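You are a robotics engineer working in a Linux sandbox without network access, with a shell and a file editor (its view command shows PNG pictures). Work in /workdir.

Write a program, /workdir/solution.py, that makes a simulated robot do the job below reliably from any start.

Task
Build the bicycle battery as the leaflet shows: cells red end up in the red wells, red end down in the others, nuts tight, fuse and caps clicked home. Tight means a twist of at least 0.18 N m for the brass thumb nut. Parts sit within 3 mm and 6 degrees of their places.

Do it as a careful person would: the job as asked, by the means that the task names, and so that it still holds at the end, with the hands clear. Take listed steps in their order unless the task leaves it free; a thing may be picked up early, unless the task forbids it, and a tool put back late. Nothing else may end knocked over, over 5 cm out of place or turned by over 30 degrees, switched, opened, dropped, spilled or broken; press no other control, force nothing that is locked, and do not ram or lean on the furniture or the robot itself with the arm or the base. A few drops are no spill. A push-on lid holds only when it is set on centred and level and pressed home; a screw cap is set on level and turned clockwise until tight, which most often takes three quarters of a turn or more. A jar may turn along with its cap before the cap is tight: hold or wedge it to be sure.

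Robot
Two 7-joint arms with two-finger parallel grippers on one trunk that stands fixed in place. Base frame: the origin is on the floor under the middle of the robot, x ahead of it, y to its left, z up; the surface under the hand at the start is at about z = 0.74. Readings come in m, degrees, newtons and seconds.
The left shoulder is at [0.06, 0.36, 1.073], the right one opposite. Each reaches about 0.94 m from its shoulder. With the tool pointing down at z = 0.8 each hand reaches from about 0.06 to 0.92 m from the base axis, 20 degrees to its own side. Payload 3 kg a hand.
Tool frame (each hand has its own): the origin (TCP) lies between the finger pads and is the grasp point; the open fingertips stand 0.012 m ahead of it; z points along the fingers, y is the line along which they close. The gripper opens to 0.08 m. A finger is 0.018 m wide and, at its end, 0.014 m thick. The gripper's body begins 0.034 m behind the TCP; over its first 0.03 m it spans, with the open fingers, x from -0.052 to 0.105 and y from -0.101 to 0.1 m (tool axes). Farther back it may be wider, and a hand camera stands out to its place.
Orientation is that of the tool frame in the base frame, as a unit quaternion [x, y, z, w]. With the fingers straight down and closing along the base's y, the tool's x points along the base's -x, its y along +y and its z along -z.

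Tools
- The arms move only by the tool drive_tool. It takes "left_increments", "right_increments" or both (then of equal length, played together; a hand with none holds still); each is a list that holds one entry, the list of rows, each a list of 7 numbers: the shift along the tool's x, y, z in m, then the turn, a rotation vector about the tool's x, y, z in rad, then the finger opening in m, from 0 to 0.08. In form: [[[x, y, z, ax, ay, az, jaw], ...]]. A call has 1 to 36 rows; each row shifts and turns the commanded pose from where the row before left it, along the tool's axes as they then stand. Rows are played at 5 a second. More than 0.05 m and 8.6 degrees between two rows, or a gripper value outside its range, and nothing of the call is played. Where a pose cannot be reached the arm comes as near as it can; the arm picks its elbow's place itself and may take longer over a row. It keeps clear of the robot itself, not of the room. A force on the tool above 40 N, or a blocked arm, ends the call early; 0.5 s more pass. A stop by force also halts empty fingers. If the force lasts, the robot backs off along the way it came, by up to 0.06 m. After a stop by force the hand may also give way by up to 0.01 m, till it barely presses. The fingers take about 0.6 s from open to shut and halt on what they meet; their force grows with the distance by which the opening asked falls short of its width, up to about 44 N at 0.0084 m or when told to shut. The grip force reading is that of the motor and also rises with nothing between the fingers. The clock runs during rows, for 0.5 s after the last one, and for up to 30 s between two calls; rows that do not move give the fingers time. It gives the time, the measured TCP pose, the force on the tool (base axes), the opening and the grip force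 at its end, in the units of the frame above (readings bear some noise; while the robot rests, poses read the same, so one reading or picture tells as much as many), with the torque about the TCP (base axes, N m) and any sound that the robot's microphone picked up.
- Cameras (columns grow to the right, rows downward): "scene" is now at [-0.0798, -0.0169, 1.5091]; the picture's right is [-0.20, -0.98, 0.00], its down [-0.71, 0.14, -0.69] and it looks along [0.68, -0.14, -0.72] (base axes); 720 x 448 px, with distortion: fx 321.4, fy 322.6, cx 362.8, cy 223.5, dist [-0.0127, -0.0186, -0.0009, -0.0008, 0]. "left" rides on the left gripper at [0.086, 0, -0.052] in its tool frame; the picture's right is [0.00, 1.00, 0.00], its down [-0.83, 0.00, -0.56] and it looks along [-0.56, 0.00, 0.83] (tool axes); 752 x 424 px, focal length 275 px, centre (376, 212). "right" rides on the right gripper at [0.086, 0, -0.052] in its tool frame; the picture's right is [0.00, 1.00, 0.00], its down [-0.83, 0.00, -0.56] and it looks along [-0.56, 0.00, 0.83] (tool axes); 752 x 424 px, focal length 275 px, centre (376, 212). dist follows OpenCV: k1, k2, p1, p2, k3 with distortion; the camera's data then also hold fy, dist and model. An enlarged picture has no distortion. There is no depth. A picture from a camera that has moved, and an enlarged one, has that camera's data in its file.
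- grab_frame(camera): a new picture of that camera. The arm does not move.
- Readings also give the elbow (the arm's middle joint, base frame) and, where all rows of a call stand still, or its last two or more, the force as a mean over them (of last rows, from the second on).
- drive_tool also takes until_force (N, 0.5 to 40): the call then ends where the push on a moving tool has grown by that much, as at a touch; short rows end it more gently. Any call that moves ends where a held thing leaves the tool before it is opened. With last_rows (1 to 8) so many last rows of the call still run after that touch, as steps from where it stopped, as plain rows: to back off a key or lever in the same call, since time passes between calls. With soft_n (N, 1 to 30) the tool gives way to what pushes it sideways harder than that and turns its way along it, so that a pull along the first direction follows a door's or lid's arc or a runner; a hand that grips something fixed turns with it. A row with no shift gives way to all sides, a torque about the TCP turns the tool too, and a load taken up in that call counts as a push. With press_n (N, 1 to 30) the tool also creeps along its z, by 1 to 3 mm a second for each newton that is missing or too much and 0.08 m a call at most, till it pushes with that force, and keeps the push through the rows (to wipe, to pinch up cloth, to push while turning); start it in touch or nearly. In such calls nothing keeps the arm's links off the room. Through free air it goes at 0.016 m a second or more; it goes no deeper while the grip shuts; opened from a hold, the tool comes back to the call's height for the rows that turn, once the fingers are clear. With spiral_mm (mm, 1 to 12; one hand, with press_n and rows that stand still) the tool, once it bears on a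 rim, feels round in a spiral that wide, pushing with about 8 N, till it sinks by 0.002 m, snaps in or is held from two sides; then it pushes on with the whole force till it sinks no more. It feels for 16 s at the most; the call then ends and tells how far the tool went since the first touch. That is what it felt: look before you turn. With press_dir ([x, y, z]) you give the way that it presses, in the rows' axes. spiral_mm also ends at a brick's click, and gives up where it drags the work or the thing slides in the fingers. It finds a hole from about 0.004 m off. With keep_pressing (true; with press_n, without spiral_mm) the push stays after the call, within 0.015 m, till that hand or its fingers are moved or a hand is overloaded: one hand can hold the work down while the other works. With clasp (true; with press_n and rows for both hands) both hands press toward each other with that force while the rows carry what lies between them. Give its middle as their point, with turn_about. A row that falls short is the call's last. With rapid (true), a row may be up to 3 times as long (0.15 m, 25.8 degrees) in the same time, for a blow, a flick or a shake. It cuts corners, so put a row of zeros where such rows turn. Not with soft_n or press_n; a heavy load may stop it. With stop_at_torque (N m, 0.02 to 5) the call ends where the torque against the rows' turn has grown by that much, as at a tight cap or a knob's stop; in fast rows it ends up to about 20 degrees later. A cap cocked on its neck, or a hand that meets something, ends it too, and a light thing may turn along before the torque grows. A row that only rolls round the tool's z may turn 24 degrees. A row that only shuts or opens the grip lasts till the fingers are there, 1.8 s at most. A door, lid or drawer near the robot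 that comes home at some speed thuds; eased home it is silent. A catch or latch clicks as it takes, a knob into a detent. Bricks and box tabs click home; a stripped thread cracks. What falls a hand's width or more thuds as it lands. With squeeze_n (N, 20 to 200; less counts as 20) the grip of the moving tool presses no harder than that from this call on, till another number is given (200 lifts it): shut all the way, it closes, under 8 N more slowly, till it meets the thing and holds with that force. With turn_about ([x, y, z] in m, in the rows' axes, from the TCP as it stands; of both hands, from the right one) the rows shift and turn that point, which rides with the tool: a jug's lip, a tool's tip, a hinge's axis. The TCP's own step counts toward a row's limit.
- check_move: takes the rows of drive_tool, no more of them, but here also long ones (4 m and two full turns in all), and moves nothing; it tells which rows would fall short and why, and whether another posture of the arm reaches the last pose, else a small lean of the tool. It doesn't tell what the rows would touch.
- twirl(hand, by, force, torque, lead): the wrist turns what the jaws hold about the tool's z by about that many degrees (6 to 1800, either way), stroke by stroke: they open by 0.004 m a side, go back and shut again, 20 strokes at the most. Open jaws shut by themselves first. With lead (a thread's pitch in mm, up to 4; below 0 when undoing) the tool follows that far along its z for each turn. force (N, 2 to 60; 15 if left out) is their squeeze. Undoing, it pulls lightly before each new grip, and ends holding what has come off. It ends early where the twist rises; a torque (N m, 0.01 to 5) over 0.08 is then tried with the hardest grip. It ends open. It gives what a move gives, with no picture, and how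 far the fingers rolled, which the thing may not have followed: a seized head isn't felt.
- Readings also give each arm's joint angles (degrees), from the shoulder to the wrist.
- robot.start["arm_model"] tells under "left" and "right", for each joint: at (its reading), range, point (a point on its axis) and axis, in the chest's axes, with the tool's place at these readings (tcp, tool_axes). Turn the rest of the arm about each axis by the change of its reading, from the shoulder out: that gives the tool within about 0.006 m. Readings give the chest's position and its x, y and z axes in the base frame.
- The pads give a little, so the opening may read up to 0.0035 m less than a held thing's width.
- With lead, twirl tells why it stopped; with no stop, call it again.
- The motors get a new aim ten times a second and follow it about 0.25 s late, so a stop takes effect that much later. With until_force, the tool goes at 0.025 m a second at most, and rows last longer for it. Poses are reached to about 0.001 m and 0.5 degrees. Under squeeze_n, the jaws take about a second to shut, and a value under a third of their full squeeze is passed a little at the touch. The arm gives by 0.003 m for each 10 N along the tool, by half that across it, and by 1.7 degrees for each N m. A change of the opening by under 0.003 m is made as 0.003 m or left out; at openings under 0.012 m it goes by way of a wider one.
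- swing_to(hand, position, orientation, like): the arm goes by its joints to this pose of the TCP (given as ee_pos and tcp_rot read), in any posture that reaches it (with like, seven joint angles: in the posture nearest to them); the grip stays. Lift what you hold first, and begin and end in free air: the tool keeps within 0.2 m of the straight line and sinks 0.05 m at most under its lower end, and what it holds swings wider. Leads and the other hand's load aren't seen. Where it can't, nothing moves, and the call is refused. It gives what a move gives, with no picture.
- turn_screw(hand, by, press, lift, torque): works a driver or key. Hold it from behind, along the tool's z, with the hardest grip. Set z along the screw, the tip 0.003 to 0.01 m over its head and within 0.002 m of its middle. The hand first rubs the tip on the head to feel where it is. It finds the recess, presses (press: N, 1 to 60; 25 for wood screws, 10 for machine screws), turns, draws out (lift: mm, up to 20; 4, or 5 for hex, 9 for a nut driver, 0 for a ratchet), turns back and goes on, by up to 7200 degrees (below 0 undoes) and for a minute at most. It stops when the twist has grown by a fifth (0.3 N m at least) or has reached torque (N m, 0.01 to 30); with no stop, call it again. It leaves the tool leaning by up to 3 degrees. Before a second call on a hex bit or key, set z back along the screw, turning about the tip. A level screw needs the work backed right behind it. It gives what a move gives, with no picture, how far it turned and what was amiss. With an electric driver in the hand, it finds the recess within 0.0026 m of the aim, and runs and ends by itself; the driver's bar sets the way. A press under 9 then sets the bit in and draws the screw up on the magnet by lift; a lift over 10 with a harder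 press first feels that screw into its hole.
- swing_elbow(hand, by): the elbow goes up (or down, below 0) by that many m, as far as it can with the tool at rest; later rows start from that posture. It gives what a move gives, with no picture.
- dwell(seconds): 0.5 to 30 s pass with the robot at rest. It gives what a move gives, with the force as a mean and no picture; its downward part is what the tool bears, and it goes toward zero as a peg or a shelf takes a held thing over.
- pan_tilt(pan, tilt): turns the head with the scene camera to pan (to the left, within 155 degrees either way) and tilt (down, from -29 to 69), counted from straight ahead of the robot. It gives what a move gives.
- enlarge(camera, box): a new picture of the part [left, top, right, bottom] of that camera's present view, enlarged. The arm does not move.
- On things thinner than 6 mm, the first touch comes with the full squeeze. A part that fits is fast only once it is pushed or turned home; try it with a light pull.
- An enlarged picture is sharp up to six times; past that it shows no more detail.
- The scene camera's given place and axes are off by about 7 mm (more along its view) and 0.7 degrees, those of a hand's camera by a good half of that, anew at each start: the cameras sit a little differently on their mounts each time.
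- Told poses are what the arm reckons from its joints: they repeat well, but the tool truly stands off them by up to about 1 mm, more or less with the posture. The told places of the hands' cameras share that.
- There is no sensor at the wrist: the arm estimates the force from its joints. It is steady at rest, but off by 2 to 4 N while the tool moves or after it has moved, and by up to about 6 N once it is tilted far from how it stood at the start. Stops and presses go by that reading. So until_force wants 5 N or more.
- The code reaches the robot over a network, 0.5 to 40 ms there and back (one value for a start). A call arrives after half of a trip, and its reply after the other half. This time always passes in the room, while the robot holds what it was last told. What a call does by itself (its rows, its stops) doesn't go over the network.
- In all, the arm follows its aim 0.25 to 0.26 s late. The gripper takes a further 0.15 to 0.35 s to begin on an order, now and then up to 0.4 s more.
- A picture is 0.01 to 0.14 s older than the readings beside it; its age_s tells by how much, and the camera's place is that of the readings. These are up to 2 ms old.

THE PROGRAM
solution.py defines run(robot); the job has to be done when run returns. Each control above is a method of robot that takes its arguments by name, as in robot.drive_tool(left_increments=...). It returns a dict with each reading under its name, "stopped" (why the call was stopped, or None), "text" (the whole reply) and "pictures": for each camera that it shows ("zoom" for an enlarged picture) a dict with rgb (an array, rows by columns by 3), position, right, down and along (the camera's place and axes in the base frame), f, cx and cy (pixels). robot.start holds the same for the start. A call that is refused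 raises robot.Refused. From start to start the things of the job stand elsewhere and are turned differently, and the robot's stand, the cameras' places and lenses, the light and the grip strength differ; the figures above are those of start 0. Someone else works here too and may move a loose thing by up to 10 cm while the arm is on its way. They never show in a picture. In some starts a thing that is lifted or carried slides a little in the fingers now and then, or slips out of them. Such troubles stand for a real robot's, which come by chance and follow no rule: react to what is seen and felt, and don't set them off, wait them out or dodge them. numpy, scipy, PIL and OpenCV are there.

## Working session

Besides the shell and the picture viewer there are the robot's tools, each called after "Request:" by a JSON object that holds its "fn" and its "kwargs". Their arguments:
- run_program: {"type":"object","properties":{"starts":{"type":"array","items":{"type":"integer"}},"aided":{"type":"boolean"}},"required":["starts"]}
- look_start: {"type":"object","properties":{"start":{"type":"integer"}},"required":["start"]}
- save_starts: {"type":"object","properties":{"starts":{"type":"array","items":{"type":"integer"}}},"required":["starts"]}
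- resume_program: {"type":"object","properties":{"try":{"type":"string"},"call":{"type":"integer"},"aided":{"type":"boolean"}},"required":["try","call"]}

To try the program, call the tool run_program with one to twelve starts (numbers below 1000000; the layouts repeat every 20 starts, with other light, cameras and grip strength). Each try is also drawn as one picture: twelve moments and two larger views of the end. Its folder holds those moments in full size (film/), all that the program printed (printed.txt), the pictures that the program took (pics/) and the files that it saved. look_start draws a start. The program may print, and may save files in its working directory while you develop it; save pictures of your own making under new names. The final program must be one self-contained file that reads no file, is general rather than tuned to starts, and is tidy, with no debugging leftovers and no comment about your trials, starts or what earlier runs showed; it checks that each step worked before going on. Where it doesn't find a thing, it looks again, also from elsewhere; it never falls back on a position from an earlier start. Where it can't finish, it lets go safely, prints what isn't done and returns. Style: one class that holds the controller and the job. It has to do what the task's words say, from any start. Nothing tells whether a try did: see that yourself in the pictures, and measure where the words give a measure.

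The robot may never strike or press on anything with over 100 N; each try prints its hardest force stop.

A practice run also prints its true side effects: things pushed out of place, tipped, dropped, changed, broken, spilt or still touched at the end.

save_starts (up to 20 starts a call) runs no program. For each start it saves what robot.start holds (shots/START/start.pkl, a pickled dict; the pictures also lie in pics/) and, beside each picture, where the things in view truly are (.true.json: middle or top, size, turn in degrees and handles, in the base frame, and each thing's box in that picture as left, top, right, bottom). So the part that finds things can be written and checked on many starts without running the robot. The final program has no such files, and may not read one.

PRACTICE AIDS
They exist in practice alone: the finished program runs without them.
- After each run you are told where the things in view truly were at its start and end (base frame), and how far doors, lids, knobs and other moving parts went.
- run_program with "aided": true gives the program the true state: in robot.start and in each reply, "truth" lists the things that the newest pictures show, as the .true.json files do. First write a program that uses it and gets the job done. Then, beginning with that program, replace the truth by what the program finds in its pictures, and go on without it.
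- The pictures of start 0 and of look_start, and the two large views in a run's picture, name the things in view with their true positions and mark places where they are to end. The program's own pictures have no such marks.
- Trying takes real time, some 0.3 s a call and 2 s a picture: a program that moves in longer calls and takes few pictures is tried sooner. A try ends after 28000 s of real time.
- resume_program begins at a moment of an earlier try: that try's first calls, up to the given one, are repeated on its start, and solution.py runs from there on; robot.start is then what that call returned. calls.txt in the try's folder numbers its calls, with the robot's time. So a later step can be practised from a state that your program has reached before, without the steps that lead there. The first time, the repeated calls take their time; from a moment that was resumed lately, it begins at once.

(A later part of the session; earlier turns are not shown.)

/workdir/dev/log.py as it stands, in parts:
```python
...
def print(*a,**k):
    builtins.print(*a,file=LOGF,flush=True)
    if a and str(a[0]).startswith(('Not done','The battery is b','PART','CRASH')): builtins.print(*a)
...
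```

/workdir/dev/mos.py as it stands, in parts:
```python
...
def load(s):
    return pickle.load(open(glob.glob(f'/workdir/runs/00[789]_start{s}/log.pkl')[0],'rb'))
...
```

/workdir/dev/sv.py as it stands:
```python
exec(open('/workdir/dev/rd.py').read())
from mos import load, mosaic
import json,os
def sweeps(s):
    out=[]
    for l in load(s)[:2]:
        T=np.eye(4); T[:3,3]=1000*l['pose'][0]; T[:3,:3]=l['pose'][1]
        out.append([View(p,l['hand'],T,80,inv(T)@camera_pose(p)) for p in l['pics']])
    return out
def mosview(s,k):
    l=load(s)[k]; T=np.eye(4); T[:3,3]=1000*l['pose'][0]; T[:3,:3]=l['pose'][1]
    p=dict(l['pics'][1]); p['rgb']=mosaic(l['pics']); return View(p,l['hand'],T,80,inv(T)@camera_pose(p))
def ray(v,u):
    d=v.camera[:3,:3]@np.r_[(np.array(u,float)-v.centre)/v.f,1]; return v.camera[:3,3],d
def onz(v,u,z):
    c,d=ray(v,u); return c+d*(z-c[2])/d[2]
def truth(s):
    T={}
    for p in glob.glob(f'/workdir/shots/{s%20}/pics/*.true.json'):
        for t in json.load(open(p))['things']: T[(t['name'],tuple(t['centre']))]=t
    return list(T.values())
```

View /workdir/v/a.png

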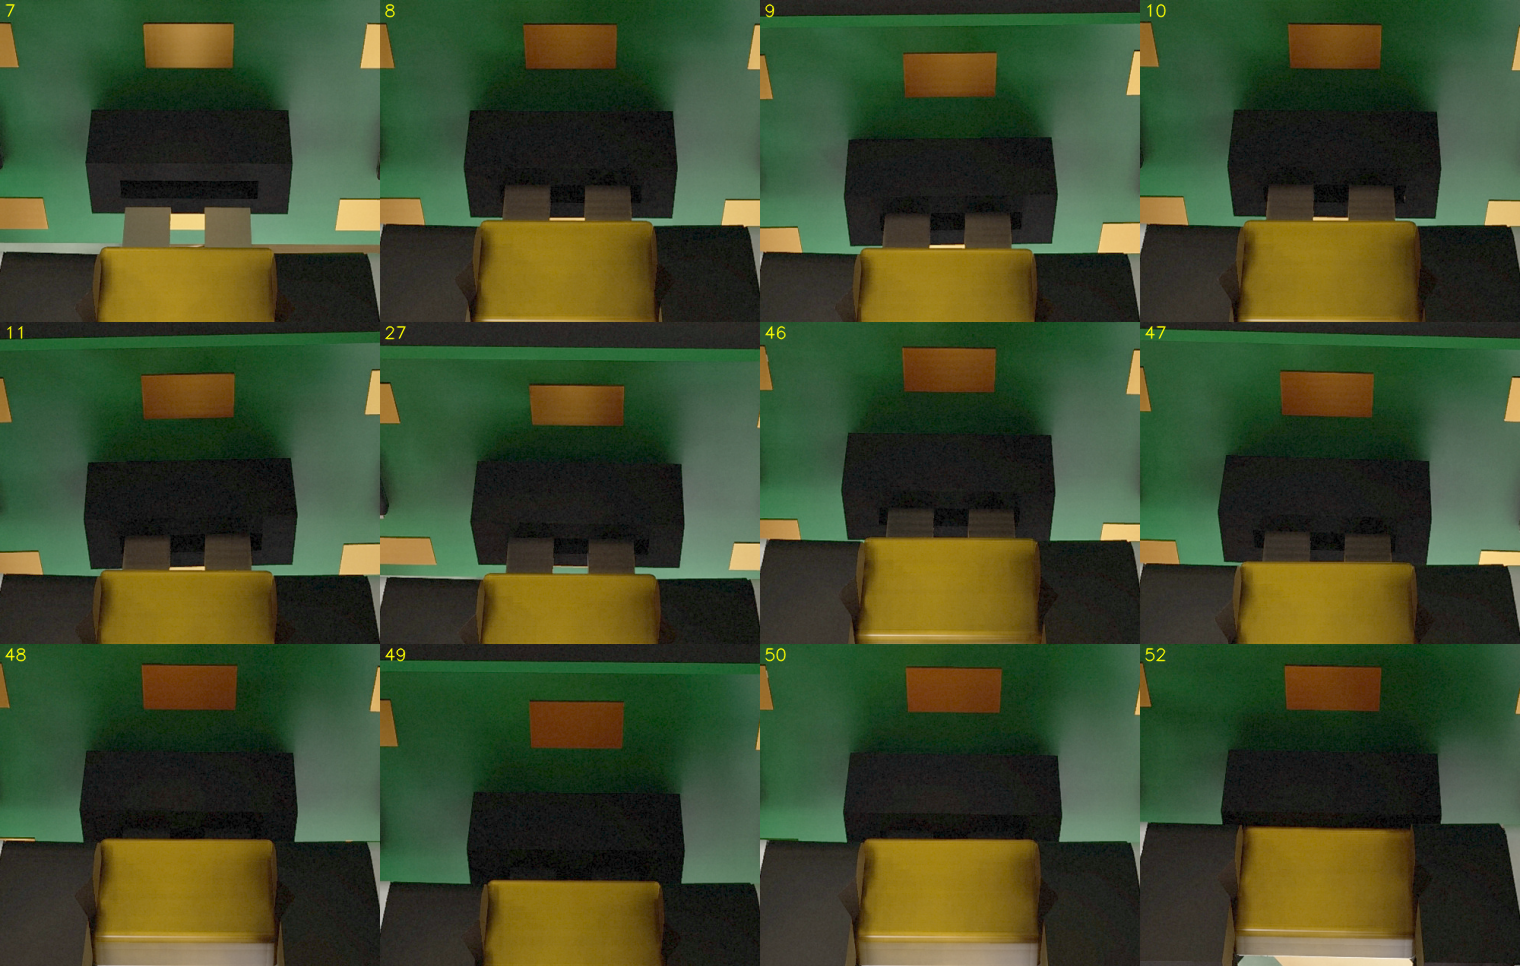

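```bash
cd /workdir && sed -n '/^class Thing/,/^class Terrain/p' src/c_survey.py | head -75; grep -n -i "fuse" src/c_parts.py src/c_survey.py | cut -c1-190; python3 - <<'EOF'
import json,glob
for s in range(20):
    f={}
    for p in glob.glob(f'/workdir/shots/{s}/pics/*.true.json'):
        for x in json.load(open(p))['things']:
            if 'fuse' in x['name']: f[x['name']]=(x['centre'],x['tilt'],x['size'])
    print(s,f)
EOF
```

```text
class Thing:
    """A thing of the job, where it was last seen."""

    def __init__(self, kind, frame, spread=LEVEL, shape=None, quality=1.0):
        self.kind, self.pose, self.spread, self.quality = kind, frame, spread, quality
        self.shape = shape or SHAPE[kind]

    @property
    def middle(self):
        return corners(self.pose, self.shape[:1]).mean(0)

    @property
    def shell(self):
        return carry(self.pose, outline(self.shape, np.zeros(3), 8)[0])

    @property
    def body(self):
        return self.pose, self.shape

    @property
    def is_fallen_cover(self):
        return self.kind == "cover" and tilt_of(self.pose) > 60

    def is_like(self, other):
        """Whether the other is the same sort of part, in much the same place, along the same line."""
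        return (self.kind.split()[-1] == other.kind.split()[-1] and norm(self.middle - other.middle) < 14
                and abs(self.pose[:3, 2] @ other.pose[:3, 2]) > 0.7)

    def locate(self, views, bodies=(), reach=4.0, around=0.0):
        """Fits the thing near its pose. Till it fits well, other slants and places around are tried."""
        slants = [(0, 0), (20, 0), (-20, 0), (0, 9), (0, -9)] if self.spread is ASKEW else [(0, 0)]
        shifts = [(0, 0, 0)] + (ring(around / 2, 0, 6) + ring(around, 0, 12) if around else [])
        best, top = Fit(self.pose, 0.0, 0), at(z=self.shape[0].high)
        for shift, slant in product(shifts, slants):
            if best.support < 0.8:
                guess = at(*shift) @ self.pose @ top @ pose(turn=(*slant, 0)) @ inv(top)
                best = best_of([best, fit(views, self.shape, guess, self.spread, reach, bodies)])
        return best

    def inspect(self, views, bodies, reach, around):
        """Locates the thing; where that goes much better if it lies askew, it is taken to do so."""
        found = self.locate(views, bodies, reach, around)
        if found.support < 0.75 and self.spread is not ASKEW:
            askew = Thing(self.kind, found.pose, ASKEW).locate(views, bodies, reach, around / 2)
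            if askew.support > found.support + 0.15:
                found, self.spread = askew, ASKEW
        return found


def fit_mount(views, base):
    """Corrects the mount in views of the base from several sides. Gives the base's fit in the worst of them."""
    seen = [base.locate([view], around=14) for view in views]
    rows = np.vstack([np.c_[np.eye(2), -view.tcp[:2, :2], one.pose[:2, 3]] * one.support ** 3
                      for view, one in zip(views, seen)])
    x, y, *shift = np.linalg.lstsq(rows[:, :4], rows[:, 4], rcond=None)[0]
    for view in views:
        view.mount = at(*shift) @ view.mount
    frame = at(x, y, TABLE, yaw_of(best_of(seen).pose))
    for reach in (5, 2):
        frame = fit(views, base.shape, at(*frame[:2, 3], TABLE, yaw_of(frame)), (10, 10, 0.05, 0.05, 0.05, 3), reach,
                    mount_spread=(4, 4, 5, 0.5, 0.5, 0.5)).pose
    return Fit(frame, min(fit([view], base.shape, frame, [0.01] * 6, 0).support for view in views), 0)


def has_its_colour(kind, frame, view):
    """Tells a plate from what lies under it, a fuse from wood, and a standing cell's ends apart."""
    if kind in ("holder", "board"):
        hue, saturation = view.colours(carry(frame, grid((-78, -66, 66, 78), (-18, -10, 10, 18), [10])))
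        votes, least = (saturation > 0.25) & (abs(wrap(hue - (30 if kind == "holder" else 140))) < 45), 0.3
    elif kind == "fuse":
        hue, saturation = view.colours(carry(frame, grid(range(-6, 7, 3), [0], (12, 15, 17))))
        votes, least = hue + 20 * saturation > 50, 0.5
    elif "cell" in kind and not 30 < tilt_of(frame) < 150:
        upright = tilt_of(frame) < 90
        hue, saturation = view.colours(carry(frame, ring(9.5, 69.5 if upright else 0.5, 24)))
src/c_parts.py:45:    "fuse": [box(18.9, 5.2, 6.6, 19)] + [box(5.4, 0.8, 0, 6.6, e * 4.6) for e in ENDS],
src/c_parts.py:58:         + [("holder", at(z=66)), ("board", at(z=78)), ("fuse", at(z=87.4)), ("cover", at(z=8))]
src/c_parts.py:61:SITS_ON = {"fuse": "board", "cap": "cover"}
src/c_parts.py:75:    "fuse": Handling(20, 12, 40, 4, 6.6, 5, 50, 0, 18),
src/c_parts.py:83:TIPPED = {"red cell": [90], "blue cell": [90], "spacer": [90], "fuse": [90], "nut": [25], "cap": [25, 112]}
src/c_parts.py:98:    if body.round or kind == "fuse":
src/c_parts.py:105:    elif kind == "fuse":
src/c_parts.py:233:    Look("fuse", tipped("fuse"), FULL_TURN, LEVEL, {
src/c_parts.py:236:    Look("fuse", tipped("fuse"), FULL_TURN, LEVEL, {
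src/c_parts.py:239:    *[Look("fuse", at(z=8.4), yaws, SLOTTED, {
src/c_survey.py:83:    """Tells a plate from what lies under it, a fuse from wood, and a standing cell's ends apart."""
src/c_survey.py:87:    elif kind == "fuse":
0 {}
1 {}
2 {}
3 {}
4 {}
5 {}
6 {}
7 {}
8 {}
9 {}
10 {}
11 {}
12 {}
13 {}
14 {}
15 {}
16 {}
17 {}
18 {}
19 {}
```

```bash
cd /workdir && grep -n "SLOTTED\|^LEVEL\|^ASKEW" src/*.py | cut -c1-200; sed -n 236,245p src/c_parts.py; for r in runs/04[2678]_start*; do grep -H "GRASP fuse" $r/log.txt | head -1 | sed -E 's/runs.//; s/.log.txt[^G]*//; s/grip.*//' | grep -v "tilt 90"; done; python3 dev/lg.py 048 v1 v2 $(grep -E "fit#[0-9]+ (look_closely|grasp)" runs/048*/log.txt | sed -E 's/.*fit#([0-9]+).*/\1/' | tail -2)
```

```text
src/c_parts.py:157:LEVEL, RACKED, ASKEW = (6, 6, 1, 0.1, 0.1, 6), (6, 6, 3, 0.1, 0.1, 6), (8, 8, 10, 12, 12, 4)
src/c_parts.py:158:SLOTTED = (6, 6, 2, 3, 2, 10)
src/c_parts.py:239:    *[Look("fuse", at(z=8.4), yaws, SLOTTED, {
    Look("fuse", tipped("fuse"), FULL_TURN, LEVEL, {
        "yellow": grid((-6, 0, 6), [2.6], (9.5, 16)),
        "no yellow": grid((-15, 15), [2.6], [13]) + grid((-5, 5), [2.6], (2, 24))}, 0.75),
    *[Look("fuse", at(z=8.4), yaws, SLOTTED, {
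        "yellow white": grid((-5, 0, 5), [0], [19]), "brass white": grid((-19, 0, 19), (-16, 16), [6.6]),
        "no brass": border(32, 29, 6.6)}) for yaws in (range(0, 90, 10), range(90, 180, 10))],
]]


def battery_look(built, last):
042_start126GRASP fuse right at [463.69   0.27 761.09] tilt 3 slant 3 
042_start131GRASP fuse right at [605.69 -70.01 761.73] tilt 2 slant 2 
042_start134GRASP fuse right at [ 542.69 -193.6   761.28] tilt 0 slant 0 
046_start135GRASP fuse right at [488.41 -29.26 760.31] tilt 2 slant 2 
046_start138GRASP fuse right at [ 456.28 -118.74  763.07] tilt 3 slant 3 
046_start145GRASP fuse right at [ 506.16 -112.55  761.58] tilt 3 slant 3 
046_start146GRASP fuse right at [464.33  -0.08 761.36] tilt 4 slant 3 
047_start135GRASP fuse right at [487.79 -29.22 761.76] tilt 3 slant 2 
048_start135GRASP fuse right at [488.18 -29.41 761.24] tilt 3 slant 3 
```

View /workdir/v/a.png

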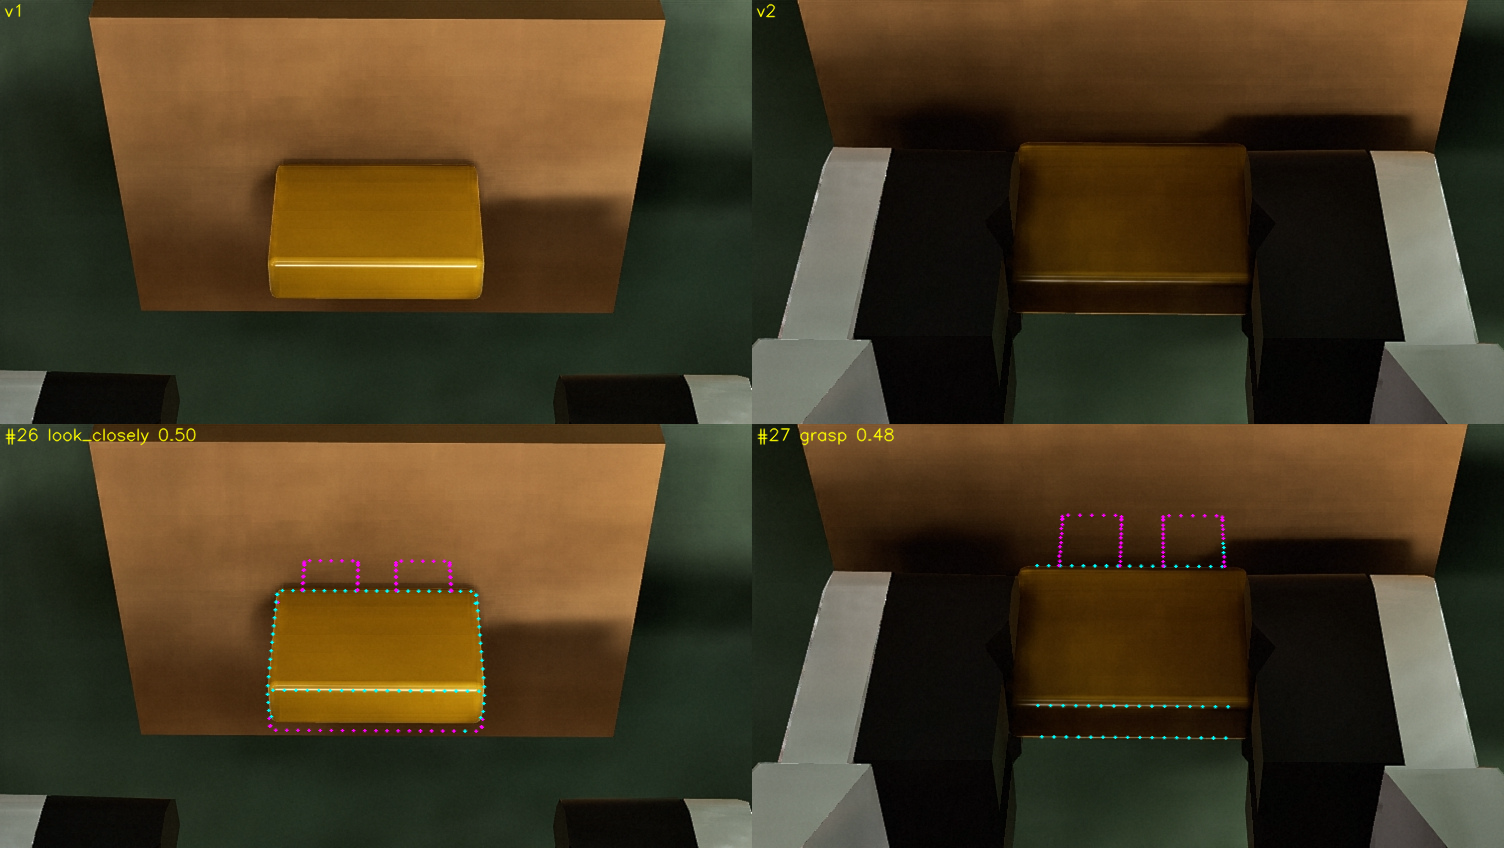

